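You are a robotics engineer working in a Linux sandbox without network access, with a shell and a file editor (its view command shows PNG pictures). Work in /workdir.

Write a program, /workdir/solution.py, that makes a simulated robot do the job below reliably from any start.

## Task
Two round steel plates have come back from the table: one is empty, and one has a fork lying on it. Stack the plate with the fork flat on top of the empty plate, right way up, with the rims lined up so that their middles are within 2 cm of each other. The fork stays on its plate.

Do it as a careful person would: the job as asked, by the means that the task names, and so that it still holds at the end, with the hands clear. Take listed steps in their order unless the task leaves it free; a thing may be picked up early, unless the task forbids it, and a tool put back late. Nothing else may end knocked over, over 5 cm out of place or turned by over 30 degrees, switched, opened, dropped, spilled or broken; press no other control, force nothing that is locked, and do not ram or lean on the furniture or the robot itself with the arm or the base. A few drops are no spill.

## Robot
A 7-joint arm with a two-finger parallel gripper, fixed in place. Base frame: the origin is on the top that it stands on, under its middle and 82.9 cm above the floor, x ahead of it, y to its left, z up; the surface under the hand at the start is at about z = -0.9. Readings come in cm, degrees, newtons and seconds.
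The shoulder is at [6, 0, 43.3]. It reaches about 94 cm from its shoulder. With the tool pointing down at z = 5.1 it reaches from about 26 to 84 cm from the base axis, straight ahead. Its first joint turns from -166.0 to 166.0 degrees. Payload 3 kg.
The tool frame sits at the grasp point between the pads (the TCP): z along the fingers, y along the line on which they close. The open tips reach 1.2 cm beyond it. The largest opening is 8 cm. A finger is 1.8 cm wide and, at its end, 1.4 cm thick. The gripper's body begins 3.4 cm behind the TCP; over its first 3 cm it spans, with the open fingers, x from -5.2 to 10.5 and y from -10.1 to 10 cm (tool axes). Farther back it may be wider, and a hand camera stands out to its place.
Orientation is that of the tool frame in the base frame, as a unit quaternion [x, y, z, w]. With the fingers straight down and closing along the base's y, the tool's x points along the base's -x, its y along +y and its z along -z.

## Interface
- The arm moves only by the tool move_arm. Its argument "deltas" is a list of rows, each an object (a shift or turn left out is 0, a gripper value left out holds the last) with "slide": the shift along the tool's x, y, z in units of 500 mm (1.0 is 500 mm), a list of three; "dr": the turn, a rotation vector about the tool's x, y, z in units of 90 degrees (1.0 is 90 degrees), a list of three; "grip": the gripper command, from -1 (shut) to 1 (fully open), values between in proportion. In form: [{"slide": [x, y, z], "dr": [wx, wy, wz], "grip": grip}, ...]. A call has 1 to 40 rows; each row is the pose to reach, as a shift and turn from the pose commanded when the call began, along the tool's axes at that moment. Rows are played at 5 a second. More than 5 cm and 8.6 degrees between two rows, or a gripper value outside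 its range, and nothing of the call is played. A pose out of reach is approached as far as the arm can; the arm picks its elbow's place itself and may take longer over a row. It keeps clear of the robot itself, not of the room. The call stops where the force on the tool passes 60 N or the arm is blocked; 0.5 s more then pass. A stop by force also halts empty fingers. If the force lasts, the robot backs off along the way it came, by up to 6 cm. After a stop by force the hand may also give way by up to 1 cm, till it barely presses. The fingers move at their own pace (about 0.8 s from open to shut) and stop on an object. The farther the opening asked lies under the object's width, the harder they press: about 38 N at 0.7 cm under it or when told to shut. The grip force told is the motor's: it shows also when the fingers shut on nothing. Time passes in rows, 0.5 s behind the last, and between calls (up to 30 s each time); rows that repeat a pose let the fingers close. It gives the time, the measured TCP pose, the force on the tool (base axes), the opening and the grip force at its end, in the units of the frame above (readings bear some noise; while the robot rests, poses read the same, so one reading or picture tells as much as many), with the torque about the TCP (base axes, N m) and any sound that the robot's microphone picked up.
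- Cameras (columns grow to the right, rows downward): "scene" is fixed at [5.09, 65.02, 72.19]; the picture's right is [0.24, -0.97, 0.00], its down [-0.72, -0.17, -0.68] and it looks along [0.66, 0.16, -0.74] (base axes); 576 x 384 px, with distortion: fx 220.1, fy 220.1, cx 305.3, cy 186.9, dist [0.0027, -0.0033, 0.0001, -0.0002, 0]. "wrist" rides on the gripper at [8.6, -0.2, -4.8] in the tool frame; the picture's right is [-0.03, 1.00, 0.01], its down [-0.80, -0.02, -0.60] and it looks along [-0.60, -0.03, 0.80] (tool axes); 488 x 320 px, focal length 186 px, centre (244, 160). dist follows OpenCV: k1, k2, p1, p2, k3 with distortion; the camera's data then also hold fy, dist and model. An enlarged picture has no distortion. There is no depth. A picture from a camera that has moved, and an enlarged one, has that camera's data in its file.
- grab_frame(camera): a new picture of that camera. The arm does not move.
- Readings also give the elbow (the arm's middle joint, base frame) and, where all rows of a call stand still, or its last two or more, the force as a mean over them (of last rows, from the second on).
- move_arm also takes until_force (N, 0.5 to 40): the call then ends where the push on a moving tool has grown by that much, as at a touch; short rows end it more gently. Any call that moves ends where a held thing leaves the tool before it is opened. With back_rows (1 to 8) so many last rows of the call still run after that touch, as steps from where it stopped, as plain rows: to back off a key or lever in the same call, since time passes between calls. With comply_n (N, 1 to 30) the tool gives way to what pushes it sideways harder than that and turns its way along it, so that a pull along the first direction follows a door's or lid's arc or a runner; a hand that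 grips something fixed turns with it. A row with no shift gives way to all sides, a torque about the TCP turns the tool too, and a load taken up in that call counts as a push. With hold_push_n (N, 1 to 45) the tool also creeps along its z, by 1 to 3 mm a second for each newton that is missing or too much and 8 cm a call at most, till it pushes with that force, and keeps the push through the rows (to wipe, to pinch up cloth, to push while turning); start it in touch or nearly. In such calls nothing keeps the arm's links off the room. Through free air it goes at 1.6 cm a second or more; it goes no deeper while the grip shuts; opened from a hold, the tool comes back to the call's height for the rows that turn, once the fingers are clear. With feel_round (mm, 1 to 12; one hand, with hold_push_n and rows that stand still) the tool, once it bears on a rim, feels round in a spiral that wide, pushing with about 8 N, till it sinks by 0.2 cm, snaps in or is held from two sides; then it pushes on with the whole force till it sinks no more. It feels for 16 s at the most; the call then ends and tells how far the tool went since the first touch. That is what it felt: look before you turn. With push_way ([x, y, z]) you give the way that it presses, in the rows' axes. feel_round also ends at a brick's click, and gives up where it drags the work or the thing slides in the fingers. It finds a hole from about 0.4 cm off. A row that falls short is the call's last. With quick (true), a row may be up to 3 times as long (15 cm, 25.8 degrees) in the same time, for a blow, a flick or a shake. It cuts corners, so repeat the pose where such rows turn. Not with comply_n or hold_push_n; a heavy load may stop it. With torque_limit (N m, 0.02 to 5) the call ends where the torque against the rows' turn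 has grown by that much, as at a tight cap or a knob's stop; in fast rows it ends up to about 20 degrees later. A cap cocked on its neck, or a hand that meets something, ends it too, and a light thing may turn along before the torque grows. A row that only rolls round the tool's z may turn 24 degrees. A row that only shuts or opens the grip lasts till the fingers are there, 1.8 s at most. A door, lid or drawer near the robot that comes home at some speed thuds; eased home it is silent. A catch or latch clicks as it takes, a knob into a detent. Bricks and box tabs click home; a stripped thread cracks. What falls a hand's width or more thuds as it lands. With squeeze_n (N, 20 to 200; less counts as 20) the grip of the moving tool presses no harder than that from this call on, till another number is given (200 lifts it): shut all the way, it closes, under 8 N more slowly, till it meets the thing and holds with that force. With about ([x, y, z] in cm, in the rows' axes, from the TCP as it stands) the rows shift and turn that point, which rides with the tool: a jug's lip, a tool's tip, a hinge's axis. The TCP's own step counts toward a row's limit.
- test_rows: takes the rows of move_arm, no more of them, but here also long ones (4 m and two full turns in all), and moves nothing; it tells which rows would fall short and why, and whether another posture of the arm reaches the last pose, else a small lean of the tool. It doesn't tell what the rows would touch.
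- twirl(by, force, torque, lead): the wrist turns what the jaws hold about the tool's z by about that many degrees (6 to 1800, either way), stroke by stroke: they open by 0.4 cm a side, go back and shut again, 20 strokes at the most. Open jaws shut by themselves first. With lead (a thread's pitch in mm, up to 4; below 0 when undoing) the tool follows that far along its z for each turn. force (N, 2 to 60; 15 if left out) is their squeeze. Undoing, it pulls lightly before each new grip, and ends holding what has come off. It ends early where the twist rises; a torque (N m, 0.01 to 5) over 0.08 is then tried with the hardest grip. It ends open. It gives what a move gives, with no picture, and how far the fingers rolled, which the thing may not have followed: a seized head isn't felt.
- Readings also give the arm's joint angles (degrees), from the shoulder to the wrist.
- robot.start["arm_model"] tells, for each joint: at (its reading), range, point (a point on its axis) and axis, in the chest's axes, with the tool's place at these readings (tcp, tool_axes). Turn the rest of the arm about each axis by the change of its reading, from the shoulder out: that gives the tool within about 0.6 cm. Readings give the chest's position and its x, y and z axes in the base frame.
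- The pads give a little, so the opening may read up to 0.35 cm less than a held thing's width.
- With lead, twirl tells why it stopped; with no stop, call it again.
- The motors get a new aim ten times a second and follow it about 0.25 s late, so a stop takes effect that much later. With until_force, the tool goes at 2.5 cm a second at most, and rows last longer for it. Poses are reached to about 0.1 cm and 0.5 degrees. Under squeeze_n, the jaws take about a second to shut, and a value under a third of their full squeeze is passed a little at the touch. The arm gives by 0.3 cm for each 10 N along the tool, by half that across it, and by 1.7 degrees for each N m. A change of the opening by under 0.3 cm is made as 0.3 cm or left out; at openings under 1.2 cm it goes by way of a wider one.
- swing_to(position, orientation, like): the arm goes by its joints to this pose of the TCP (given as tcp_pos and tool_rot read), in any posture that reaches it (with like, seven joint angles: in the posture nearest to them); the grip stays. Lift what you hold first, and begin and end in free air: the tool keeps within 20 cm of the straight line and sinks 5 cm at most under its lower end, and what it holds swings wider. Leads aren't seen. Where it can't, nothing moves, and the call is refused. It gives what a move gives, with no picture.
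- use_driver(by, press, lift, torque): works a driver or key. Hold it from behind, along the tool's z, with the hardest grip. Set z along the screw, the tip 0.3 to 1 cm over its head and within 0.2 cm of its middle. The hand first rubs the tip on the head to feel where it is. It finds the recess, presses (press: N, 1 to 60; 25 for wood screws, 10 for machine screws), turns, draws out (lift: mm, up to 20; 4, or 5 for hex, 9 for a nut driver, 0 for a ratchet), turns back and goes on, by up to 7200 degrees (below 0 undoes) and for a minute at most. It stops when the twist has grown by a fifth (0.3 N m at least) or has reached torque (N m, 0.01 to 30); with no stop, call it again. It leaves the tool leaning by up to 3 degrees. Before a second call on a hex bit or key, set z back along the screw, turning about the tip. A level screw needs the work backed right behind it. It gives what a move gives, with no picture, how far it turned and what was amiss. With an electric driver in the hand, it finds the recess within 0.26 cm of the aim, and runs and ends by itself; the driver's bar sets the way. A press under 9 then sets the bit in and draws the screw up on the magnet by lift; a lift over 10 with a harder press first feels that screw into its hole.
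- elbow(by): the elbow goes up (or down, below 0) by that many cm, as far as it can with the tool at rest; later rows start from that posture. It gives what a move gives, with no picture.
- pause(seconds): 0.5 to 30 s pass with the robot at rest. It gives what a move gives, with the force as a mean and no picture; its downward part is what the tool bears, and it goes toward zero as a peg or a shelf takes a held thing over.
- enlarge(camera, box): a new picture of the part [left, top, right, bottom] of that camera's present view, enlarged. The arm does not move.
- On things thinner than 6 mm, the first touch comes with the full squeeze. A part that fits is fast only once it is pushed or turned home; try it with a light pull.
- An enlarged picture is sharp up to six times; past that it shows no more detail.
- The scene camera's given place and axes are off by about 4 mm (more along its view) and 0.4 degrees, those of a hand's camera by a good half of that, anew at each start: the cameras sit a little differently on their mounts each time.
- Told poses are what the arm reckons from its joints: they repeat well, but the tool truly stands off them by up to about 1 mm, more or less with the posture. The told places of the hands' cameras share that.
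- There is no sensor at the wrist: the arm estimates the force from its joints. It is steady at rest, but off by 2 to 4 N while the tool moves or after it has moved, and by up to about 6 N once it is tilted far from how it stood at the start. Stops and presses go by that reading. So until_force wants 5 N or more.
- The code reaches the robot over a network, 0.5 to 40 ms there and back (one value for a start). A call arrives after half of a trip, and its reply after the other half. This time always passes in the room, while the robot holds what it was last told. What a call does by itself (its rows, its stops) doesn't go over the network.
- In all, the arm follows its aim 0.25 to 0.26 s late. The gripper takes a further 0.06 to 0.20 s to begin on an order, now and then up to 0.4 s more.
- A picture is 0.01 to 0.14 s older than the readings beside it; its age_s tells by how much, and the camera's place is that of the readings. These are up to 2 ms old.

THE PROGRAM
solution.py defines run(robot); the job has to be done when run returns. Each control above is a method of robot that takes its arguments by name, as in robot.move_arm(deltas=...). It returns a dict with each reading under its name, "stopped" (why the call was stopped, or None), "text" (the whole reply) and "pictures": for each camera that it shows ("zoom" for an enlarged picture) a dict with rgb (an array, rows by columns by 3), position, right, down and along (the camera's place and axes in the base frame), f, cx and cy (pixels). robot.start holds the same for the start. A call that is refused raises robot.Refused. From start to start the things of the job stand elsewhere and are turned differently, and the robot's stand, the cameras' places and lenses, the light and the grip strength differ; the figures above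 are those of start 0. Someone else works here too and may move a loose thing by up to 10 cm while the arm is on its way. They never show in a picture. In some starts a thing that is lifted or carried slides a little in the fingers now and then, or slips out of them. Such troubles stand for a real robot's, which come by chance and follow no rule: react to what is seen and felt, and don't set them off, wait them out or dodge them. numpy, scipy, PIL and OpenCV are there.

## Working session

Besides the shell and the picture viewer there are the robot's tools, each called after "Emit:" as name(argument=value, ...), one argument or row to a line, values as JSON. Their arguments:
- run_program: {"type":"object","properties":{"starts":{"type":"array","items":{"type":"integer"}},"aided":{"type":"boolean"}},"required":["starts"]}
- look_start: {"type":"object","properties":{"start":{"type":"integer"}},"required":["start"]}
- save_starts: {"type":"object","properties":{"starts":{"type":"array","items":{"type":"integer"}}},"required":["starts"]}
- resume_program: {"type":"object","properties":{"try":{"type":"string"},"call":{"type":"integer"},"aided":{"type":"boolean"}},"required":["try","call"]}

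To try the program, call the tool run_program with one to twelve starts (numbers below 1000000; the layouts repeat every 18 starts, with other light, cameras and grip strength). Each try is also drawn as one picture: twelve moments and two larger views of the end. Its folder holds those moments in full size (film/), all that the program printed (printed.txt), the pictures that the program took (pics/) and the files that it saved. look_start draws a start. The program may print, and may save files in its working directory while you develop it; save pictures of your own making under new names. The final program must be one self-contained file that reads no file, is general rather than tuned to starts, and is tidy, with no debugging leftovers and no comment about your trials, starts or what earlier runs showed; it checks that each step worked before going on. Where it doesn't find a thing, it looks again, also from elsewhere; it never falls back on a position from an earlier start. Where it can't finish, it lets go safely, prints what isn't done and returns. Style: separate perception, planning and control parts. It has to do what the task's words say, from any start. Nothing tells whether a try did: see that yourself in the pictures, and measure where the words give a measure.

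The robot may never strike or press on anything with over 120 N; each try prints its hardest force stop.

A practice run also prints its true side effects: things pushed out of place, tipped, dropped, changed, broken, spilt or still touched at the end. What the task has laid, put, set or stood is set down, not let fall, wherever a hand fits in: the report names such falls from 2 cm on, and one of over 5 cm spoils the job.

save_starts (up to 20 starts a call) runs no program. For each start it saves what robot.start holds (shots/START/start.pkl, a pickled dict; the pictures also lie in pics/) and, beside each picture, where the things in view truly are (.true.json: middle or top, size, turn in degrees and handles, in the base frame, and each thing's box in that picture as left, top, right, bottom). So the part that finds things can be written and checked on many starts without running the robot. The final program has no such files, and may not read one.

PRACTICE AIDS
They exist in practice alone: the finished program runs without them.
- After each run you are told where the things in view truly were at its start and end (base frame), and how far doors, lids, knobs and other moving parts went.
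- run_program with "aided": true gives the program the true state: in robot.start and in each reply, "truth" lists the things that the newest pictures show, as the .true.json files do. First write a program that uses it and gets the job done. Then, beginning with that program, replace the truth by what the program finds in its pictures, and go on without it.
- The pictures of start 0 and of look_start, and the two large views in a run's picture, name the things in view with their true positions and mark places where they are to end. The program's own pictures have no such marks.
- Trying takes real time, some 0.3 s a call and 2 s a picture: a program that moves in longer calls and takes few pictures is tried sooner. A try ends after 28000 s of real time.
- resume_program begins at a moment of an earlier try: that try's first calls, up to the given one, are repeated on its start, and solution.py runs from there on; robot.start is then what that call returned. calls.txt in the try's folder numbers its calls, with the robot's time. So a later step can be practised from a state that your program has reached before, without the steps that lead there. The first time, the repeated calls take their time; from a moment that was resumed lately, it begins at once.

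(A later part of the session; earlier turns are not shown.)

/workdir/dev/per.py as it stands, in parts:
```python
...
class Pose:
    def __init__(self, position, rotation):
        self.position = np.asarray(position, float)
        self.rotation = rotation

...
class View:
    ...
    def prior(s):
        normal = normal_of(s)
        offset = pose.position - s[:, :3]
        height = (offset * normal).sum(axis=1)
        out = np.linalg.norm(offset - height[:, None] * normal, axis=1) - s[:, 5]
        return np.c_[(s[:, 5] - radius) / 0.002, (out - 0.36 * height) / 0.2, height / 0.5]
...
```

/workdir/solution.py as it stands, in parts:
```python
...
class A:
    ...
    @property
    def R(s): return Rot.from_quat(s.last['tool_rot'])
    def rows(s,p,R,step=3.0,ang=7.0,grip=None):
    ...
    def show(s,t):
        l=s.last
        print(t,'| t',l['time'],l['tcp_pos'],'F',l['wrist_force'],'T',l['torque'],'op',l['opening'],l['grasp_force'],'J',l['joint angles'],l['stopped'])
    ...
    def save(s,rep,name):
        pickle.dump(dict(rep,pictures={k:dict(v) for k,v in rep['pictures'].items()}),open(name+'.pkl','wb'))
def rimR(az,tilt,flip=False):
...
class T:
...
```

View /workdir/stereo0.png

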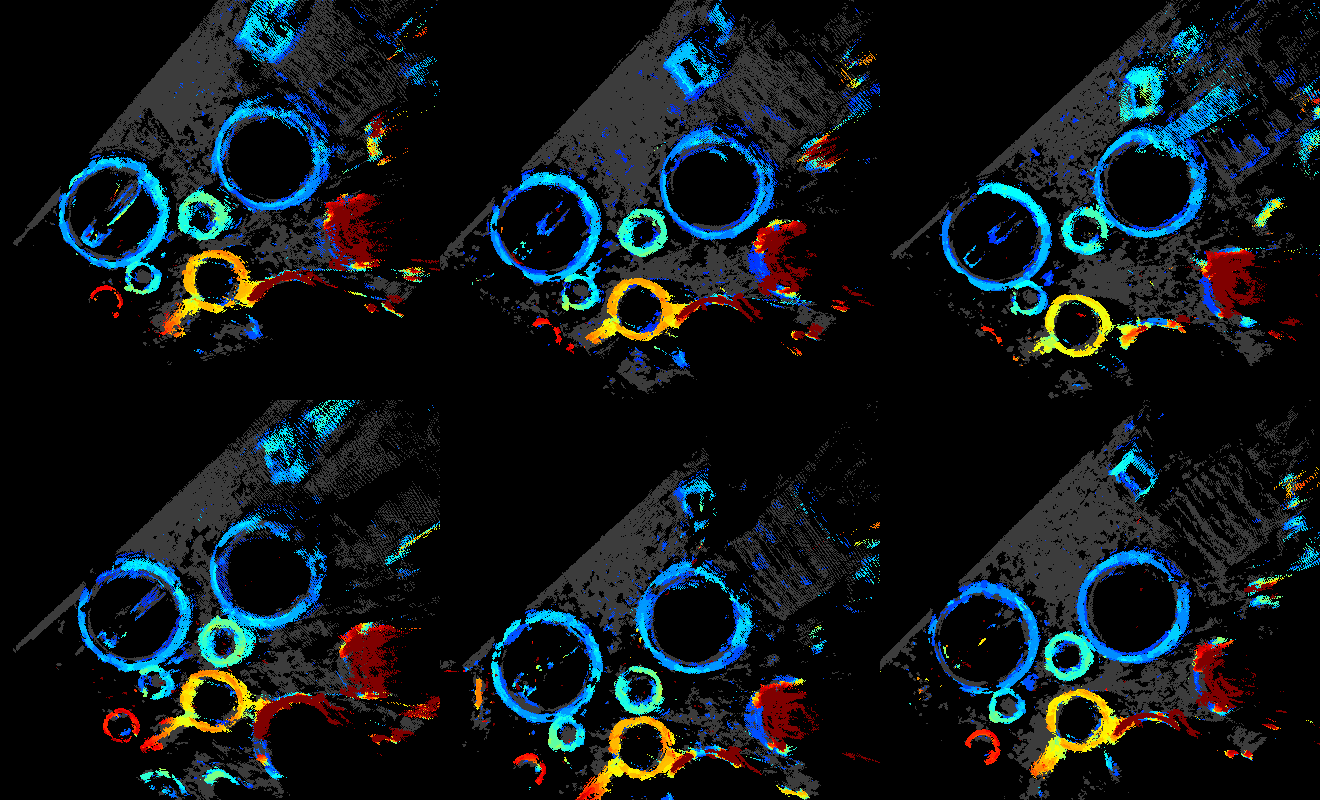

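```bash
cd /workdir; cat > dev/core.py <<'E'
"""Stack the steel plate that carries a fork on the empty one.

The plates are found as circles in space whose outlines match the edges in
several pictures; the things around them come from stereo with the hand camera.
The hand pinches the plate's wall, carries it low and level round the clutter,
lines the two rims up by sight, seats the plate by touch and checks the result.

Lengths are in cm and angles in degrees, in the base frame unless said otherwise.
"""
import copy
from collections import namedtuple

import cv2
import numpy as np
from scipy import ndimage
from scipy.spatial.transform import Rotation

# The things of the job. The radius and the rim's height only seed the search.
PLATE_RADIUS = 12.5
PLATE_HEIGHT = 2.45
WALL_INSET = 0.8            # the wall's foot lies this far inside the rim
BEAD = 0.08                 # half the thickness of the rim's edge
RIM_Z = 2.0
FORK_LENGTH = 19.0

# The grip on the wall.
LEAN = 20.0                 # the tool leans out this far to lie along the wall
PINCH_INSET = 0.25          # the wall's middle lies this far inside the rim
PINCH_DEPTH = 0.45          # of the TCP under the rim
LEAST_DEPTH = -0.45
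TIP = 1.2                   # the fingers reach this far beyond the TCP
OPENING = 2.2
RELEASE_OPENING = 1.7
WALL_IN_GRIP = (0.1, 0.9)   # openings that mean a wall is between the pads
TOUCH = 6.0                 # N

# Heights of the carried plate over where a plate stands on the counter.
LOW_LIFT = 1.9
PASS_LIFT = 4.5
HOVER_LIFT = 3.5
SEAT_LIFT = 1.7

# What counts as done.
FLAT_WITHIN = 3.0
CENTRED_WITHIN = 1.2
ATTEMPTS = 7

# The robot: its mounting slab (lower and upper corner) and its hand (tool frame).
MOUNT = np.array([[-21.0, -15.0, 5.5], [15.5, 22.5, 10.5]])
CAMERA_ON_TOOL = np.array([8.6, 0.0, -4.8])
HAND_POINTS = np.array(
    [(x, y, -3.4) for x in (-5.2, -1.8, 1.8, 5.2) for y in np.linspace(-10.2, 10.2, 7)]
    + [(x, y, -3.4) for x in (8.0, 11.0) for y in (-2.2, 2.2)]
    + [(0.0, 2.6, TIP), (0.0, 3.5, -1.0)]
    + [(x, y, -15.0) for x in (-7.0, 7.0) for y in (-7.0, 7.0)])
TRAVEL_Z = 30.0

UP = np.array([0.0, 0.0, 1.0])


class Setback(Exception):
    """A step did not work; the job goes on from a new look."""


# ---------------------------------------------------------------- geometry

def unit(vectors):
    vectors = np.asarray(vectors, float)
    return vectors / np.maximum(np.linalg.norm(vectors, axis=-1, keepdims=True), 1e-9)


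def heading(azimuth):
    angle = np.radians(azimuth)
    return np.stack([np.cos(angle), np.sin(angle), np.zeros_like(angle)], axis=-1)


def azimuth_of(vector):
    return float(np.degrees(np.arctan2(vector[1], vector[0])))


def level_distance(a, b):
    return np.linalg.norm((np.asarray(a) - np.asarray(b))[..., :2], axis=-1)


def turn_about(axis, degrees):
    return Rotation.from_rotvec(unit(axis) * degrees, degrees=True)


class Pose:
    """Place and orientation of the tool."""

    def __init__(self, position, rotation):
        self.position = np.asarray(position, float)
        self.rotation = rotation

    def to_base(self, points):
        return self.rotation.apply(points) + self.position

    def to_tool(self, points):
        return self.rotation.inv().apply(np.asarray(points) - self.position)

    def shifted(self, shift):
        return Pose(self.position + shift, self.rotation)

    def backed(self, distance):
        return Pose(self.to_base([0.0, 0.0, -distance]), self.rotation)

    def turn_to(self, other):
        return (self.rotation.inv() * other.rotation).as_rotvec(degrees=True)

    def toward(self, other, part):
        turn = Rotation.from_rotvec(self.turn_to(other) * part, degrees=True)
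        return Pose(self.position + (other.position - self.position) * part, self.rotation * turn)


class Rim:
    """A circle in space, or many at once: x, y, z, the normal's two slopes, the radius."""

    def __init__(self, numbers):
        self.numbers = np.array(numbers, float)
        self.centre = self.numbers[..., :3]
        self.radius = self.numbers[..., 5]
        slopes = self.numbers[..., 3:5]
        self.normal = unit(np.concatenate([slopes, np.ones_like(slopes[..., :1])], axis=-1))

    @classmethod
    def of(cls, centre, normal=UP, radius=PLATE_RADIUS):
        centre, normal = np.broadcast_arrays(np.asarray(centre, float), normal)
        radii = np.full(centre.shape[:-1] + (1,), radius)
        return cls(np.concatenate([centre, normal[..., :2] / normal[..., 2:], radii], axis=-1))

    @property
    def tilt(self):
        return np.degrees(np.arccos(self.normal[..., 2]))

    def points(self, angles=np.linspace(0, 2 * np.pi, 120, endpoint=False)):
        first = unit(np.cross([0.0, 1.0, 0.0], self.normal))[..., None, :]
        second = np.cross(self.normal[..., None, :], first)
        ring = first * np.cos(angles)[:, None] + second * np.sin(angles)[:, None]
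        return self.centre[..., None, :] + self.radius[..., None, None] * ring

    def foot(self):
        """The circle on which the plate's wall stands."""
        return Rim.of(self.centre - PLATE_HEIGHT * self.normal, self.normal, self.radius - WALL_INSET)


# -------------------------------------------------------------- perception

EDGE = 0.02     # least change of relative brightness per pixel at an edge
BLOOM = 0.75    # pixels by which a bright outline looks too wide

Fit = namedtuple("Fit", "rim score seen")
Fork = namedtuple("Fork", "score line")
Plate = namedtuple("Plate", "rim fork")


def sample(image, pixels, mode=cv2.INTER_LINEAR):
    grid = np.clip(pixels, -9, 9999).astype(np.float32).reshape(-1, pixels.shape[-2], 2)
    return cv2.remap(image, grid, None, mode).reshape(pixels.shape[:-1] + image.shape[2:])


class View:
    """A picture with its camera, its edges and the part of it that nothing hides."""

    def __init__(self, picture):
        self.position = np.asarray(picture["position"], float)
        self.axes = np.array([picture[name] for name in ("right", "down", "along")], float)
        self.focal = np.array([picture["f"], picture.get("fy", picture["f"])], float)
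        self.middle = np.array([picture["cx"], picture["cy"]], float) - 0.5
        self.grey = np.asarray(picture["rgb"], np.float32).mean(axis=2)
        if picture.get("dist") is not None:
            lens = np.vstack([np.c_[np.diag(self.focal), self.middle], UP])
            self.grey = cv2.undistort(self.grey, lens, np.asarray(picture["dist"], float))
        smooth = cv2.GaussianBlur(self.grey, (0, 0), 0.8)
        slope = np.dstack([cv2.Scharr(smooth, -1, 1, 0), cv2.Scharr(smooth, -1, 0, 1)]) / 32
        self.slope = slope / (cv2.GaussianBlur(self.grey, (0, 0), 6.0) + 25)[..., None]
        self.usable = np.zeros(self.grey.shape, np.uint8)
        self.usable[2:-2, 2:-2] = 1

    def project(self, points):
        local = (np.asarray(points) - self.position) @ self.axes.T
        return local[..., :2] / np.maximum(local[..., 2:], 0.3) * self.focal + self.middle

    def on_plane(self, pixels, z):
        rays = (pixels - self.middle) / self.focal @ self.axes[:2] + self.axes[2]
        reach = (z - self.position[2]) / np.minimum(rays[..., 2], -1e-3)
        return self.position + rays * reach[..., None]

    def sees(self, pixels):
        return sample(self.usable, pixels, cv2.INTER_NEAREST) > 0

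    def without(self, bodies, margin=0):
        """This view less the pixels that the convex bodies (sets of points) cover."""
        hidden = np.zeros_like(self.usable)
        for points in bodies:
            cv2.fillPoly(hidden, [cv2.convexHull(np.round(self.project(points)).astype(np.int32))], 1)
        view = copy.copy(self)
        view.usable = self.usable * (1 - cv2.dilate(hidden, np.ones((2 * margin + 1,) * 2)))
        return view

    def without_plate(self, rim, margin=3):
        return self.without([np.vstack([rim.points(), rim.foot().points()])], margin)

    def without_hand(self, pose, opening):
        outline = ((1.15, -0.3, 1.45), (1.15, 1.5, 1.45), (1.4, -0.3, -3.4), (1.4, 3.0, -3.4))
        fingers = [[(x * width, side * (opening / 2 + y), z) for x in (-1, 1) for width, y, z in outline]
                   for side in (-1, 1)]
        palm = [(x, y, z) for x in (-2, 2.5) for y in (-10, 10) for z in (-3.5, -6)]
        return self.without([pose.to_base(body) for body in fingers + [palm]])


def rim_outline(view, rim, angles):
    """Pixels on the outer contour of a rim, and the contour's outward normals."""
    points = rim.points(angles)
    along = rim.points(angles + 0.01) - points
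    points = points + BEAD * unit(np.cross(points - view.position, along))
    pixels = view.project(points)
    tangents = unit(view.project(points + along) - pixels)
    normals = np.stack([-tangents[..., 1], tangents[..., 0]], axis=-1)
    return pixels + BLOOM * normals, normals


def spread_angles(view, rim, count):
    """Angles round a rim, denser where it is near the camera."""
    angles = np.linspace(0, 2 * np.pi, 361)
    rays = unit(rim.points(angles) - view.position)
    length = np.r_[0, np.cumsum(np.linalg.norm(np.diff(rays, axis=0), axis=1) ** 0.6)]
    return np.interp(np.linspace(0, length[-1], count, endpoint=False), length, angles)


def trace_edge(view, pixels, normals, window):
    """How far along each normal the picture turns darker, and how clearly (0 to 1)."""
    steps = np.arange(-window - 1, window + 1.01, 0.5)
    lines = pixels[:, None] + normals[:, None] * steps[:, None]
    slope = sample(view.slope, lines, cv2.INTER_CUBIC)
    fall = -(slope * normals[:, None]).sum(axis=-1)
    before, here, after = fall[:, :-2], fall[:, 1:-1], fall[:, 2:]
    peak = (here > before) & (here >= after) & (here > EDGE) & view.sees(lines)[:, 1:-1]
    peak &= here > 0.85 * np.linalg.norm(slope[:, 1:-1], axis=-1)
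    merit = np.where(peak, here * np.exp(-0.7 * (steps[1:-1] / window) ** 2), 0)
    best = np.arange(len(pixels)), merit.argmax(axis=1)
    bend = np.minimum(before[best] - 2 * here[best] + after[best], -1e-6)
    shift = steps[best[1] + 1] + 0.25 * (before[best] - after[best]) / bend
    return shift * peak[best], np.minimum(here[best] / (3 * EDGE), 1) * peak[best]


def judge_rim(views, rim):
    """The share of the rim's visible outline that lies on edges, and the share that is visible."""
    hits, seen = [], []
    for view in views:
        pixels, normals = rim_outline(view, rim, spread_angles(view, rim, 160))
        shift, clarity = trace_edge(view, pixels, normals, 2)
        seen.append(view.sees(pixels))
        hits.append(clarity * np.exp(-0.5 * (shift / 0.8) ** 2) * seen[-1])
    return Fit(rim, np.sum(hits) / max(np.sum(seen), 1), np.mean(seen))


def fit_rim(views, rim, prior, windows=(6, 3, 2, 1.5)):
    """Pull a rim onto the edges near it; prior gives further misfits for rims."""
    nudges = np.vstack([np.zeros(6), np.eye(6) * 1e-4])
    angles = [spread_angles(view, rim, 160) for view in views]
    for window in windows:
        edges = []
        for view, angle in zip(views, angles):
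            pixels, normals = rim_outline(view, rim, angle)
            shift, clarity = trace_edge(view, pixels, normals, window)
            edges.append((pixels + normals * shift[:, None], normals, clarity))
        for scale in (window, window / 2, window / 3):
            nudged = Rim(rim.numbers + nudges)
            misfits = [prior(nudged)]
            for view, angle, (edge, normals, clarity) in zip(views, angles, edges):
                miss = ((rim_outline(view, nudged, angle)[0] - edge) * normals).sum(axis=-1)
                misfits.append(miss * np.sqrt(clarity) / (1 + (miss[0] / scale) ** 2))
            misfits = np.hstack(misfits)
            step = np.linalg.lstsq((misfits[1:] - misfits[0]).T / 1e-4, misfits[0], rcond=None)[0]
            rim = Rim(rim.numbers - step)
    return judge_rim(views, rim)


def near(rim, place, height, tilt, radius):
    """A prior that keeps a rim near this one, within about the given spreads."""
    spread = np.array([place, place, height, np.radians(tilt), np.radians(tilt), radius])
    return lambda rims: (rims.numbers - rim.numbers) / spread


def rough_scores(view, rims):
    """How well each of many rims runs along edges, forgiving a few pixels."""
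    size = np.linalg.norm(view.slope, axis=2)
    gain = view.usable / np.maximum(size, 3 * EDGE)
    layers = []
    for way in heading(np.arange(12) * 30.0)[:, :2].astype(np.float32):
        fall = np.maximum(-view.slope @ way - 0.8 * size, 0) * gain
        layers.append(cv2.GaussianBlur(cv2.dilate(fall, np.ones((3, 3))), (0, 0), 2.0) * view.usable)
    pixels, normals = rim_outline(view, rims, spread_angles(view, Rim(rims.numbers.mean(axis=0)), 90))
    ways = np.round(np.arctan2(normals[..., 1], normals[..., 0]) * 6 / np.pi).astype(int) % 12
    pixels = np.clip(np.round(pixels), 0, np.array(view.grey.shape[::-1]) - 1).astype(int)
    return np.array(layers)[ways, pixels[..., 1], pixels[..., 0]].mean(axis=-1)


def search_rim(views, guesses, prior, tries=8):
    """The best fit that grows from the most promising of many guesses."""
    scores = sum(rough_scores(view, guesses) for view in views)
    fits = [fit_rim(views, Rim(guesses.numbers[k]), prior) for k in np.argsort(-scores)[:tries]]
    return max(fits, key=lambda fit: fit.score * fit.seen)


def search_near(views, rim, place, height, tilt, radius):
    """The best rim within about the given spreads of this one."""
    spread = np.array([place, place, height, np.radians(tilt), np.radians(tilt), radius])
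    scatter = np.random.default_rng(0).normal(size=(2000, 6)) * np.linspace(0, 1.3, 2000)[:, None] ** 0.5
    return search_rim(views, Rim(rim.numbers + scatter * spread), near(rim, place, height, tilt, radius))


def spot_rims(view, z=RIM_Z):
    """Level, bright, plate-sized circles in one picture, the clearest first."""
    slope = (view.slope * 1000).astype(np.int16)
    edges = cv2.Canny(slope[..., 0].copy(), slope[..., 1].copy(), 30, 70, L2gradient=True)
    rows, columns = np.nonzero(edges * view.usable)
    pixels = np.c_[columns, rows].astype(float)
    points = view.on_plane(pixels, z)
    ahead = view.on_plane(pixels + unit(view.slope[rows, columns])[:, ::-1] * [0.1, -0.1], z)
    middles = points + PLATE_RADIUS * np.cross(unit(ahead - points), UP)
    bins = np.arange(-120.5, 121)
    votes = np.histogram2d(middles[:, 0], middles[:, 1], [bins, bins],
                           weights=np.linalg.norm(points - view.position, axis=1))[0]
    votes = ndimage.gaussian_filter(votes, 1.0) - ndimage.gaussian_filter(votes, 3.0)
    peaks = np.argwhere((votes == ndimage.maximum_filter(votes, 5)) & (votes > 0))
    guesses = [Rim.of([*(bins[peak] + 0.5), z]) for peak in peaks[np.argsort(-votes[tuple(peaks.T)])[:10]]]
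    fits = [fit_rim([view], guess, near(guess, 2, 0.5, 0.6, 0.1)) for guess in guesses]
    return sorted((fit for fit in fits if fit.seen > 0.3), key=lambda fit: -fit.score)


def agreed_places(views):
    """Places where two viewpoints agree on a plate, and those that one alone suggests."""
    sightings = [(view, fit.rim.centre) for view in reversed(views)
                 for fit in spot_rims(view) if fit.score > 0.65]
    agreed, suggested = [], []
    for view, place in sightings:
        backed = any(level_distance(place, other) < 3 and np.linalg.norm(view.position - witness.position) > 10
                     for witness, other in sightings)
        places = agreed if backed else suggested
        if all(level_distance(place, known) > PLATE_RADIUS for known in places):
            places.append(place)
    return agreed, suggested


def measure_plates(views, expected):
    """Up to two plates in these views, with what shows of a fork on each."""
    seeds = list(expected)
    for view in views:
        for fit in spot_rims(view)[:3]:
            if fit.score > 0.35 and all(level_distance(fit.rim.centre, seed.centre) > 1.5 for seed in seeds):
                seeds.append(fit.rim)
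    fits = [search_near(views, seed, 0.8, 0.8, 4, 0.3) for seed in seeds]
    plates = []
    while len(plates) < 2:
        good = [fit for fit in fits if fit.score > 0.7 and fit.seen > 0.25
                and abs(fit.rim.radius / PLATE_RADIUS - 1) < 0.13 and abs(fit.rim.centre[2] - RIM_Z) < 6]
        if not good:
            break
        rim = max(good, key=lambda fit: fit.score * fit.seen).rim
        plates.append(Plate(rim, find_fork(views, rim)))
        views = [view.without_plate(rim) for view in views]
        fits = [fit_rim(views, fit.rim, near(fit.rim, 1, 1, 4, 0.3)) for fit in fits
                if level_distance(fit.rim.centre, rim.centre) > 3]
    return plates


def find_fork(views, rim):
    """The fork-long streak of fine detail on a plate that stays put between views."""
    cell, half = 0.2, 60
    x, y = np.meshgrid(*[np.arange(-half, half + 1) * cell] * 2)
    slopes = rim.numbers[3:5]
    floor = rim.centre + np.dstack([x, y, -0.55 * PLATE_HEIGHT - x * slopes[0] - y * slopes[1]])
    layers = []
    for view in views:
        pixels = view.project(floor)
        patch = cv2.GaussianBlur(np.log(sample(view.grey, pixels) + 20), (0, 0), 0.8)
        brush = cv2.getStructuringElement(cv2.MORPH_ELLIPSE, (9, 9))
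        detail = cv2.morphologyEx(patch, cv2.MORPH_CLOSE, brush) - cv2.morphologyEx(patch, cv2.MORPH_OPEN, brush)
        inside = level_distance(view.on_plane(pixels, rim.centre[2]), rim.centre) < rim.radius - 1.5
        inside &= level_distance(view.on_plane(pixels, rim.foot().centre[2]), rim.centre) < rim.radius - 2.2
        layers.append(cv2.dilate(np.minimum(detail / 0.15, 1) * inside * view.sees(pixels), np.ones((3, 3))))
    detail = np.median(layers, axis=0).astype(np.float32)
    best = Fork(-1.0, None)
    for azimuth in range(0, 180, 3):
        warp = cv2.getRotationMatrix2D((half, half), azimuth, 1)
        streaks = cv2.blur(cv2.warpAffine(detail, warp, detail.shape), (int(0.8 * FORK_LENGTH / cell), 3))[:, half]
        streaks = streaks - np.maximum(np.roll(streaks, 11), np.roll(streaks, -11))
        row = streaks.argmax()
        if streaks[row] > best.score:
            middle = rim.centre + heading(azimuth + 90) * (row - half) * cell
            line = middle + np.linspace(-0.55, 0.55, 23)[:, None] * FORK_LENGTH * heading(azimuth)
            best = Fork(float(streaks[row]), line)
    return best


def shows_fork(plate):
    return plate.fork.score > 0.25


def measure_held(view, pose, radius):
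    """The rim of the plate whose wall is between the fingers."""
    random, count = np.random.default_rng(0), 6000
    angles = np.c_[random.normal(-LEAN, 4, count), random.normal(0, 6, count), random.uniform(-15, 15, count)]
    pinch = np.c_[np.zeros(count), random.normal(0.2, 0.25, count), random.uniform(-0.9, TIP, count)]
    turn = Rotation.from_euler("XYZ", angles, degrees=True)
    guesses = Rim.of(pose.to_base(pinch + turn.apply([0, -radius, 0])), (pose.rotation * turn).apply(-UP), radius)

    def wall_between_pads(rims):
        offset = pose.position - rims.centre
        height = (offset * rims.normal).sum(axis=1)
        outside = np.linalg.norm(offset - height[:, None] * rims.normal, axis=1) - rims.radius + PINCH_INSET
        return np.c_[(rims.radius - radius) / 0.002, (outside - np.tan(np.radians(LEAN)) * height) / 0.2, height / 0.5]

    return search_rim([view], guesses, wall_between_pads, tries=20)


def measure_lower(views, uppers, expected, place):
    """The rim of the plate that shows from under another; uppers has that one for each view."""
    views = [view.without_plate(upper, 2) for view, upper in zip(views, uppers)]
    return search_near(views, expected, place, 0.1, 0.01, 0.002)


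def has_moved(view, rim):
    """Whether this picture shows the plate clearly elsewhere than it was."""
    fits = [fit for fit in spot_rims(view, rim.centre[2]) if level_distance(fit.rim.centre, rim.centre) < 14]
    return bool(fits) and fits[0].score > 0.55 and level_distance(fits[0].rim.centre, rim.centre) > 3


def sweep_heights(view, others):
    """The height of what each pixel shows, from matching patches in other views; NaN where unsure."""
    def average(image):
        return cv2.blur(image, (7, 7))

    size = view.grey.shape[::-1]
    corners = np.float32([[0.3, 0.1], [0.7, 0.1], [0.7, 0.5], [0.3, 0.5]]) * np.float32(size)
    levels = view.position[2] - 1 / np.linspace(1 / 400, 1 / 15, 110)
    own = cv2.GaussianBlur(np.sqrt(view.grey), (0, 0), 0.7)
    mean = average(own)
    variance = average(own * own) - mean * mean
    match = np.zeros((len(levels),) + own.shape, np.float32)
    for other in others:
        image = cv2.GaussianBlur(np.sqrt(other.grey), (0, 0), 0.7)
        for k, z in enumerate(levels):
            warp = cv2.getPerspectiveTransform(np.float32(other.project(view.on_plane(corners, z))), corners)
            moved = cv2.warpPerspective(image, warp, size)
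            seen = cv2.warpPerspective(other.usable, warp, size, flags=cv2.INTER_NEAREST)
            moved_mean = average(moved)
            shared = average(own * moved) - mean * moved_mean
            alike = 2 * shared / (variance + average(moved * moved) - moved_mean ** 2 + 0.02)
            match[k] += np.where(seen, alike, 0.5) / len(others)
    best, top = match.argmax(axis=0), match.max(axis=0)
    rival = np.where(abs(np.arange(len(levels))[:, None, None] - best) > 4, match, -1).max(axis=0)
    return np.where((top > 0.6) & (top - rival > 0.1) & (view.usable > 0), levels[best], np.nan)


def map_surroundings(views, rims, counter_z):
    """Points on the bare counter, and points on the edges of the other things that stand on it."""
    heights = [sweep_heights(view, [other for other in views if other is not view]) for view in views]
    counter, things = [], []
    for view, height in zip(views, heights):
        for rim in rims:
            view = view.without_plate(rim)
        rows, columns = np.nonzero((height > counter_z - 1) & (view.usable > 0))
        points = view.on_plane(np.c_[columns, rows], height[rows, columns])
        votes = sum(abs(ndimage.map_coordinates(other_height, other.project(points).T[::-1], order=0, cval=np.nan)
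                        - points[:, 2]) < 0.8 for other, other_height in zip(views, heights))
        slope = (view.slope * 1000).astype(np.int16)
        edges = cv2.Canny(slope[..., 0].copy(), slope[..., 1].copy(), 50, 90, L2gradient=True)[rows, columns] > 0
        counter.append(points[(votes >= 2) & (points[:, 2] < counter_z + 0.8)])
        things.append(points[(votes >= 2) & (points[:, 2] > counter_z + 1.3) & edges])
    return without_strays(np.vstack(counter), 40), without_strays(np.vstack(things), 8)


def without_strays(points, least):
    """The points that have at least so many points within a cm or two."""
    points = points[np.abs(points).max(axis=1, initial=0) < 130]
    if not len(points):
        return points
    cells = tuple(np.round(points - points.min(axis=0)).astype(int).T)
    counts = np.zeros(np.max(cells, axis=1) + 1, np.float32)
    np.add.at(counts, cells, 1)
    return points[27 * ndimage.uniform_filter(counts, 3, mode="constant")[cells] > least - 0.5]


# ---------------------------------------------------------------- planning

class Space:
    """How far places are from the things on the counter, and from the counter's edge."""

    def __init__(self, counter, things, rims, counter_z):
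        centres = np.array([rim.centre for rim in rims])
        self.origin = np.r_[centres[:, :2].min(axis=0) - 45, counter_z]
        shape = np.r_[np.ptp(centres[:, :2], axis=0) + 90, 36].astype(int)
        for rim in rims:
            own = (level_distance(things, rim.centre) < rim.radius + 0.8) & (things[:, 2] < rim.centre[2] + 1)
            things = things[~own]
        cells = np.round(things - self.origin).astype(int)
        cells = cells[((cells[:, :2] >= 0) & (cells[:, :2] < shape[:2])).all(axis=1)]
        tops = np.full(shape[:2], -1)
        np.maximum.at(tops, (cells[:, 0], cells[:, 1]), cells[:, 2])
        grid = np.moveaxis(np.indices(shape), 0, -1) + self.origin
        solid = (np.arange(shape[2]) <= tops[..., None]) | ((grid >= MOUNT[0]) & (grid <= MOUNT[1])).all(axis=-1)
        self.distances = ndimage.distance_transform_edt(~solid)
        borne = np.vstack([counter] + [Rim.of(rim.centre, UP, rim.radius / 2).points() for rim in rims])
        top = np.zeros(shape[:2], np.uint8)
        cv2.fillPoly(top, [cv2.convexHull(np.round(borne - self.origin)[:, [1, 0]].astype(np.int32, order="C"))], 1)
        self.insets = ndimage.distance_transform_edt(top) - ndimage.distance_transform_edt(1 - top)

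    def clearance(self, points):
        return ndimage.map_coordinates(self.distances, np.moveaxis(points - self.origin, -1, 0), order=1, mode="nearest")

    def inset(self, points):
        return ndimage.map_coordinates(self.insets, np.moveaxis(points - self.origin, -1, 0)[:2], order=1, mode="nearest")


class Reach:
    """How far the arm has to stretch for a pose."""

    def __init__(self, start):
        model = start["arm_model"]
        shoulder, elbow, wrist, flange = np.array(model["point"])[[1, 3, 5, 6]]
        axis = unit(model["axis"][6])
        self.shoulder = np.array(start["chest position"]) + shoulder @ np.array(start["chest axes"])
        self.longest = np.linalg.norm(elbow - shoulder) + np.linalg.norm(wrist - elbow)
        self.hand_length = abs((np.array(model["tcp"]) - wrist) @ axis)
        self.wrist_offset = np.linalg.norm(np.cross(flange - wrist, axis))

    def bearing(self, point):
        return azimuth_of(point - self.shoulder)

    def strain(self, pose):
        """Zero in the middle of the range, growing steeply toward a straight or a folded arm."""
        x, y, z = pose.to_tool(self.shoulder)
        stretch = np.hypot(np.hypot(x, y) - self.wrist_offset, z + self.hand_length)
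        return shortfall(self.longest - stretch, 5) * 12 + shortfall(stretch - 22, 16) * 12


def shortfall(values, wanted):
    """Zero for values that are large enough, one for zero, and more below it."""
    return np.maximum(1 - np.asarray(values) / wanted, 0) ** 2


class Hold:
    """How the plate sits in the hand."""

    def __init__(self, pose, rim):
        self.radius = rim.radius
        self.centre = pose.to_tool(rim.centre)
        self.normal = pose.rotation.inv().apply(rim.normal)
        levelled = turn_about(np.cross(rim.normal, UP), rim.tilt) * pose.rotation
        self.level_rotation = turn_about(UP, -azimuth_of(-levelled.apply(self.centre))) * levelled

    def rim(self, pose):
        return Rim.of(pose.to_base(self.centre), pose.rotation.apply(self.normal), self.radius)

    def pose(self, centre, side, dip=0.0):
        """The pose for the rim's middle here, the hand at azimuth side, the far edge down by dip."""
        rotation = turn_about(UP, side) * turn_about([0, -1, 0], dip) * self.level_rotation
        return Pose(centre - rotation.apply(self.centre), rotation)


def look_pose(reach, bearing, out, aside, pitch):
    """The hand camera high over the counter, its axis about pitch ahead of straight down."""
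    rotation = turn_about(UP, bearing) * turn_about([0, 1, 0], 213 - pitch)
    camera = np.r_[reach.shoulder[:2], 38] + heading(bearing) * out + heading(bearing + 90) * aside
    return Pose(camera - rotation.apply(CAMERA_ON_TOOL), rotation)


def survey_poses(reach, place):
    """Three poses from which the hand camera sees a plate and what is round it."""
    distance = level_distance(place, reach.shoulder)
    out = np.clip(distance - 16, 32, 58)
    pitch = np.degrees(np.arctan2(distance - out, 36)) + 8
    return [look_pose(reach, reach.bearing(place), out + ahead, aside, pitch)
            for ahead, aside in ((-3, -4), (3, 0), (-3, 5))]


def pinch_pose(rim, side, depth=PINCH_DEPTH):
    """The fingers astride the wall at this azimuth, the hand's body clear of the counter."""
    outward = unit(heading(side) - (heading(side) @ rim.normal) * rim.normal)
    lean = np.radians(min(LEAN, LEAN + 3 + np.degrees(np.arcsin(outward[2]))))
    z = -rim.normal * np.cos(lean) - outward * np.sin(lean)
    y = outward * np.cos(lean) - rim.normal * np.sin(lean)
    position = rim.centre + outward * (rim.radius - PINCH_INSET) + z * depth
    return Pose(position, Rotation.from_matrix(np.c_[np.cross(y, z), y, z]))


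def pinch_depth(rim, side, other):
    """How deep the fingers may go at this azimuth without catching the other plate."""
    x, y, z = pinch_pose(rim, side, 0).to_tool(other.points()).T
    under = (abs(x) < 1.5) & (y > -0.4) & (y < OPENING / 2 + 1.8)
    return min(PINCH_DEPTH, z[under].min(initial=np.inf) - TIP - 0.2)


def open_sides(reach, place):
    """Azimuths round a plate between which the wrist can roll without meeting its stop."""
    return reach.bearing(place) + np.arange(0.0, 271.0, 5.0)


def side_cost(space, reach, pose):
    """How cramped or strained the hand is at a pose and on the way down to it."""
    points = pose.to_base(HAND_POINTS) + np.arange(0, 13, 3)[:, None, None] * UP
    return 20 * shortfall(space.clearance(points).min(), 5) + reach.strain(pose)


def plan_sides(space, reach, plate, target):
    """Pairs of azimuths at which to take the plate and to set it down, the best first."""
    picks, puts = open_sides(reach, plate.rim.centre), open_sides(reach, target.centre)
    seated = Rim.of(target.centre + SEAT_LIFT * UP, UP, plate.rim.radius)
    put_costs = np.array([side_cost(space, reach, pinch_pose(seated, side)) for side in puts])
    options = []
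    for side in picks:
        depth = pinch_depth(plate.rim, side, target)
        pose = pinch_pose(plate.rim, side, depth)
        from_fork = level_distance(plate.fork.line, pose.to_base([0, -1.8, TIP])).min()
        cost = side_cost(space, reach, pose) + 15 * shortfall(from_fork - 2, 4) + 5 * (PINCH_DEPTH - depth)
        totals = put_costs + ((puts - side) / 90) ** 2
        if depth >= LEAST_DEPTH and max(cost, put_costs[totals.argmin()]) < 15:
            options.append((cost + totals.min(), side, puts[totals.argmin()]))
    return [(pick, put) for _, pick, put in sorted(options)]


def carry_height(centres, target, lift):
    """The carried rim's height: low over the counter, clear of the other plate when near it."""
    gap = level_distance(centres, target.centre) - 2 * target.radius
    return target.centre[2] + np.interp(gap, [5, 11], [max(lift, PASS_LIFT), lift])


def plan_route(space, hold, start, target, sides):
    """Stations (rim's middle, hand's azimuth) of a smooth way to above the target.

    The way stays over the counter and goes round things rather than over them,
    so that a plate that slips has little way to fall.
    """
    span = level_distance(start, target.centre)
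    pulls = np.vstack([heading(np.arange(0, 360, 30.0) + azimuth_of(target.centre - start)) * span * size
                       for size in (0.25, 0.5)])
    t = np.linspace(0, 1, 21)[:, None]
    routes = ((1 - t) ** 3 * start + 3 * t * (1 - t) ** 2 * (start + pulls[:, None, None])
              + 3 * t ** 2 * (1 - t) * (target.centre + pulls[None, :, None]) + t ** 3 * target.centre)
    routes = routes.reshape(-1, len(t), 3)
    steps = np.diff(routes[..., :2], axis=1)
    way_costs = (0.05 * np.linalg.norm(steps, axis=2).sum(axis=1) + 0.3 * (np.diff(steps, axis=1) ** 2).sum(axis=(1, 2))
                 + 10 * shortfall(space.inset(routes), 9).sum(axis=1))
    rim = Rim.of(np.zeros(3), UP, hold.radius)
    foot = rim.foot().points()[::4]
    plate = np.vstack([rim.points()[::4], foot, foot[::2] * [0.65, 0.65, 1], foot[::5] * [0.3, 0.3, 1]])
    options = []
    for lift in (LOW_LIFT, PASS_LIFT, 7.0, 12.0):
        routes[..., 2] = np.maximum(carry_height(routes, target, lift), start[2])
        plate_gaps = space.clearance(routes[:, :, None] + plate).min(axis=2)
        for pace in (1.0, 0.6, 1.8):
            azimuths = sides[0] + (sides[1] - sides[0]) * t[:, 0] ** pace
            hands = np.array([hold.pose(np.zeros(3), side).to_base(HAND_POINTS) for side in azimuths])
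            hand_gaps = space.clearance(routes[:, :, None] + hands).min(axis=2)
            costs = way_costs + 4 * (shortfall(plate_gaps, 4) + shortfall(hand_gaps, 4)).sum(axis=1)
            gaps = np.minimum(plate_gaps, hand_gaps)
            costs[gaps.min(axis=1) < min(1.2, gaps[0, 0] - 0.3, gaps[0, -1] - 0.3)] = np.inf
            if np.isfinite(costs.min()):
                options.append((costs.min() + 0.2 * abs(pace - 1), routes[costs.argmin()].copy(), azimuths))
        if options:
            _, centres, azimuths = min(options, key=lambda option: option[0])
            return list(zip(centres, azimuths))
    raise Setback("there is no clear way to the empty plate")


def seating_poses(hold, target, side):
    """Far edge into the lower plate first, so that the walls line up, then level and down."""
    steps = ((0.7, 1.7, 3.0), (0.7, 0.8, 3.0), (0.0, 0.55, 3.0), (-0.1, 0.35, 1.0), (0.0, 0.2, 0.0), (0.0, -1.2, 0.0))
    return [hold.pose(target.centre + heading(side) * back + UP * (SEAT_LIFT + height), side, dip)
            for back, height, dip in steps]


def lies_on(upper, lower):
    return upper.centre[2] - lower.centre[2] > 0.5 and level_distance(upper.centre, lower.centre) < 2 * lower.radius


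def is_stacked(upper, lower):
    return (lies_on(upper, lower) and upper.centre[2] - lower.centre[2] < PLATE_HEIGHT + 0.5
            and upper.tilt < FLAT_WITHIN and level_distance(upper.centre, lower.centre) < CENTRED_WITHIN)


# ----------------------------------------------------------------- control

class Arm:
    """The robot's moves and cameras, in poses of the base frame."""

    def __init__(self, robot):
        self.robot = robot
        self.state = robot.start

    @property
    def pose(self):
        return Pose(self.state["tcp_pos"], Rotation.from_quat(self.state["tool_rot"]))

    @property
    def grips_wall(self):
        return WALL_IN_GRIP[0] < self.state["opening"] < WALL_IN_GRIP[1]

    def look(self, camera="wrist"):
        view = View(self.robot.grab_frame(camera=camera)["pictures"][camera])
        return view.without_hand(self.pose, self.state["opening"]) if camera == "wrist" else view

    def rows(self, poses):
        here = self.pose
        return [{"slide": (here.to_tool(pose.position) / 50).tolist(), "dr": (here.turn_to(pose) / 90).tolist()}
                for pose in poses]

    def can_reach(self, poses):
        return "every row is in reach" in self.robot.test_rows(deltas=self.rows(poses))["text"]

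    def move(self, poses, step=4.0, turn=7.0, **options):
        """Go through the poses, easing in and out, by at most step and turn a row.

        Returns why the robot stopped on the way, or None.
        """
        poses = [self.pose] + list(poses)
        lengths = [max(np.linalg.norm(b.position - a.position) / step, np.linalg.norm(a.turn_to(b)) / turn, 1e-3)
                   for a, b in zip(poses, poses[1:])]
        marks = np.r_[0, np.cumsum(lengths)]
        count = int(np.ceil(marks[-1])) + 2
        speeds = np.minimum(np.minimum(np.arange(1, count + 1), np.arange(count, 0, -1)), 3)
        way = []
        for place in np.interp(np.cumsum(speeds) / speeds.sum() * marks[-1], marks, np.arange(len(poses))):
            k = min(int(place), len(poses) - 2)
            way.append(poses[k].toward(poses[k + 1], place - k))
        for first in range(0, len(way), 40):
            self.state = self.robot.move_arm(deltas=self.rows(way[first:first + 40]), **options)
            if self.state["stopped"]:
                return self.state["stopped"]
        return None

    def go(self, poses, step=4.0, turn=7.0):
        """A move through free air, which has to arrive."""
        stopped = self.move(poses, step, turn)
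        if stopped or np.linalg.norm(self.pose.position - poses[-1].position) > 1.5:
            raise Setback(f"the arm did not arrive ({stopped or 'out of reach'})")

    def feel(self, poses):
        """A slow move that ends at a touch; tells whether there was one."""
        return bool(self.move(poses, step=0.3, turn=1.0, until_force=TOUCH))

    def set_opening(self, width):
        self.state = self.robot.move_arm(deltas=[{"grip": width / 4 - 1}])


class Job:
    """The steps of the job, each of which checks what it did."""

    def __init__(self, robot):
        self.robot = robot
        self.arm = Arm(robot)
        self.reach = Reach(robot.start)
        self.plate = None       # the plate with the fork
        self.target = None      # the empty plate's rim
        self.space = None
        self.hold = None
        self.trail = []         # the stations that the held plate has passed

    def run(self):
        for _ in range(ATTEMPTS):
            try:
                self.survey()
                if not is_stacked(self.plate.rim, self.target):
                    sides = self.pick()
                    self.carry(sides)
                    self.seat(sides[1])
                    self.inspect(sides[1])
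                self.report()
                return
            except (Setback, self.robot.Refused) as setback:
                print(f"Setback: {setback}.")
                self.let_go()
        print("Not done: the plate with the fork is not stacked flat on the empty plate.")

    def report(self):
        apart = level_distance(self.plate.rim.centre, self.target.centre)
        print(f"The plates are stacked: middles {apart:.1f} cm apart, tilt {self.plate.rim.tilt:.1f} degrees.")
        if not shows_fork(self.plate):
            print("Not done: the fork is not seen on its plate.")

    def travel(self, pose):
        """Up, across above everything on the counter, and to the pose."""
        ends = (self.arm.pose, pose)
        self.arm.go([end.shifted(UP * max(TRAVEL_Z - end.position[2], 0)) for end in ends] + [pose])

    def locate(self):
        """Rough rims of both plates, looking from further places until two views agree on each."""
        views = [self.arm.look("scene"), self.arm.look()]
        agreed, suggested = agreed_places(views)
        bearing = self.reach.bearing((agreed + suggested + [self.arm.pose.position])[0])
        for turn in (0, 22, -22, 44, -44, 66, -66):
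            if len(agreed) >= 2:
                break
            self.travel(look_pose(self.reach, np.clip(bearing + turn, -60, 90), 28, 0, 25))
            views += [self.arm.look("scene"), self.arm.look()]
            agreed, _ = agreed_places(views)
        if len(agreed) < 2:
            raise Setback("two plates are not in sight")
        return [Rim.of(place) for place in agreed[:2]]

    def survey(self):
        """Measure both plates and map what stands round them."""
        self.arm.set_opening(8.0)
        if not (self.plate and self.look_over([self.plate.rim, self.target])) and not self.look_over(self.locate()):
            raise Setback("a plate with a fork and an empty plate are not both seen clearly")

    def look_over(self, expected):
        """Look down on each expected plate; tells whether both plates were made out."""
        plates, looks = [], []
        for aim in sorted(expected, key=lambda rim: -level_distance(rim.centre, self.reach.shoulder)):
            views = []
            for pose in survey_poses(self.reach, aim.centre):
                self.travel(pose)
                views.append(self.arm.look())
            found = measure_plates(views, expected)
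            looks.append((views, [plate.rim for plate in found]))
            close = [plate for plate in found if level_distance(plate.rim.centre, aim.centre) < 16]
            plates = [old for old in plates
                      if all(level_distance(old.rim.centre, new.rim.centre) > 3 for new in close)] + close
        plates.sort(key=lambda plate: -plate.fork.score)
        if len(plates) == 2 and shows_fork(plates[0]) and plates[0].fork.score > 1.5 * plates[1].fork.score:
            self.target = Rim.of(plates[1].rim.centre, UP, plates[1].rim.radius)
        elif not (len(plates) == 1 and self.target and lies_on(plates[0].rim, self.target)):
            return False
        self.plate = plates[0]
        counter_z = self.target.centre[2] - PLATE_HEIGHT
        counter, things = zip(*(map_surroundings(views, rims, counter_z) for views, rims in looks))
        self.space = Space(np.vstack(counter), np.vstack(things), [self.plate.rim, self.target], counter_z)
        return True

    def choose_sides(self):
        rim = self.plate.rim
        for pick, put in plan_sides(self.space, self.reach, self.plate, self.target)[:15]:
            grasp = pinch_pose(rim, pick)
            seated = Hold(grasp, rim).pose(self.target.centre + SEAT_LIFT * UP, put)
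            if self.arm.can_reach([grasp.shifted(25 * UP), grasp, seated.shifted(3 * UP), seated]):
                return pick, put
        raise Setback("the hand has no clear place within reach at the plates")

    def pick(self):
        """Come down on the wall, looking twice on the way, and pinch it."""
        sides = self.choose_sides()
        rim, views = self.plate.rim, []
        self.arm.set_opening(OPENING)
        self.travel(pinch_pose(rim, sides[0]).shifted(12 * UP))
        rim = self.look_again(views, rim)
        self.arm.go([pinch_pose(rim, sides[0]).backed(3.5)], step=3.0)
        rim = self.look_again(views, rim)
        grasp = pinch_pose(rim, sides[0], pinch_depth(rim, sides[0], self.target))
        for _ in range(2):
            touched = self.arm.feel([grasp])
            if self.arm.pose.to_tool(grasp.position)[2] < 0.5:
                break
        else:
            raise Setback("the fingers met something before they were astride the wall")
        if touched:
            self.arm.go([self.arm.pose.backed(0.1)])
        self.arm.set_opening(0.0)
        if not self.arm.grips_wall:
            raise Setback("the fingers did not close on the plate's wall")
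        self.plate = self.plate._replace(rim=rim)
        self.hold = Hold(self.arm.pose, rim)
        self.trail = []
        return sides

    def look_again(self, views, rim):
        """The rim refined by one more picture, which has to show it where it was."""
        views.append(self.arm.look())
        fit = search_near(views, rim, 0.3, 0.3, 0.7, 0.1)
        if judge_rim(views[-1:], fit.rim).score < 0.55 or np.linalg.norm(fit.rim.centre - rim.centre) > 1.5:
            raise Setback("the plate with the fork is no longer where it was")
        return fit.rim

    def check_hold(self):
        """Measure how the plate hangs in the fingers now; returns the picture."""
        view = self.arm.look()
        fit = measure_held(view, self.arm.pose, self.hold.radius)
        if fit.score < 0.55:
            raise Setback("the plate is not seen clearly in the hand")
        self.hold = Hold(self.arm.pose, fit.rim)
        return view

    def check_target(self):
        if has_moved(self.arm.look("scene").without_plate(self.hold.rim(self.arm.pose)), self.target):
            raise Setback("the empty plate is no longer where it was")

    def bring(self, stations, step=2.0):
        """Move the held plate, level, through the stations."""
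        poses = [self.hold.pose(centre, side) for centre, side in stations]
        stopped = self.arm.move(poses, step, turn=4.0)
        if not self.arm.grips_wall:
            raise Setback("the plate slipped out of the fingers")
        misses = [np.linalg.norm(pose.position - self.arm.pose.position) for pose in poses]
        self.trail += stations[:int(np.argmin(misses)) + 1]
        if stopped or misses[-1] > 1.0:
            raise Setback(f"the plate did not get where it was to go ({stopped or 'out of reach'})")

    def carry(self, sides):
        """Lift the plate and bring it over the empty one, looking again before the rims cross."""
        rim = self.plate.rim
        height = max(carry_height(rim.centre, self.target, LOW_LIFT), rim.points()[:, 2].max() + 1.5)
        self.bring([(np.r_[rim.centre[:2], height], sides[0])], step=0.7)
        self.check_hold()
        self.check_target()
        centre = self.hold.rim(self.arm.pose).centre
        twist = (azimuth_of(self.arm.pose.position - centre) - sides[0] + 180) % 360 - 180
        route = plan_route(self.space, self.hold, centre, self.target, (sides[0] + twist, sides[1]))
        apart = [level_distance(place, self.target.centre) > 2 * self.target.radius + 1 for place, _ in route]
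        crossing = apart.index(False)
        self.trail = []
        if crossing:
            self.bring(route[:crossing])
            self.check_hold()
        self.bring(route[crossing:])

    def seat(self, side):
        """Line the rims up by sight, lower the plate until it is borne, and open the fingers."""
        spread = 1.2
        for attempt in range(5):
            view = self.check_hold()
            held = self.hold.rim(self.arm.pose)
            fit = measure_lower([view], [held], self.target, spread)
            if fit.score < 0.6 or fit.seen < 0.08:
                raise Setback("the empty plate is not seen under the held one")
            self.target, spread = fit.rim, 0.3
            if attempt and level_distance(held.centre, self.target.centre) < 0.5 and held.tilt < 2:
                break
            self.bring([(self.target.centre + HOVER_LIFT * UP, side)], step=0.7)
        poses = seating_poses(self.hold, self.target, side)
        self.arm.move(poses[:-1], step=0.3, turn=1.0, until_force=2 * TOUCH)
        if self.arm.grips_wall:
            self.arm.feel(poses[-1:])
        if not self.arm.grips_wall:
            raise Setback("the plate slipped out of the fingers")
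        if self.hold.rim(self.arm.pose).centre[2] > self.target.centre[2] + PLATE_HEIGHT + 0.4:
            raise Setback("the plate was stopped above the empty one")
        self.release()

    def release(self):
        self.plate = self.plate._replace(rim=self.hold.rim(self.arm.pose))
        self.hold = None
        self.arm.set_opening(RELEASE_OPENING)
        self.arm.go([self.arm.pose.backed(4)], step=0.8)

    def inspect(self, side):
        """Draw the hand away and see that the plate lies flat and centred, with its fork."""
        views = [self.arm.look()]
        for shift in (12 * UP + 3 * heading(side + 90), 6 * UP + 4 * heading(side + 90)):
            self.arm.go([self.arm.pose.shifted(shift)])
            views.append(self.arm.look())
        seated = Rim.of(self.target.centre + SEAT_LIFT * UP, UP, self.plate.rim.radius)
        upper = search_near(views, seated, 0.5, 0.3, 3.5, 0.05)
        lower = measure_lower(views, [upper.rim] * len(views), self.target, 0.4)
        if upper.score < 0.6:
            raise Setback("the plate is not seen where it was set down")
        if lower.score > 0.6 and lower.seen > 0.05:
            self.target = lower.rim
        self.plate = Plate(upper.rim, find_fork(views[1:], upper.rim))
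        if not is_stacked(upper.rim, self.target) or not shows_fork(self.plate):
            raise Setback("the stack does not look right")

    def let_go(self):
        """Take a held plate back and set it down, then lift the open hand away."""
        if self.hold and self.arm.grips_wall and self.trail:
            self.arm.move([self.hold.pose(*station) for station in reversed(self.trail)], step=2.0, turn=4.0)
        if self.hold and self.arm.grips_wall:
            above_counter = self.hold.rim(self.arm.pose).centre[2] - self.target.centre[2]
            self.arm.feel([self.arm.pose.shifted(-(above_counter + 0.5) * UP)])
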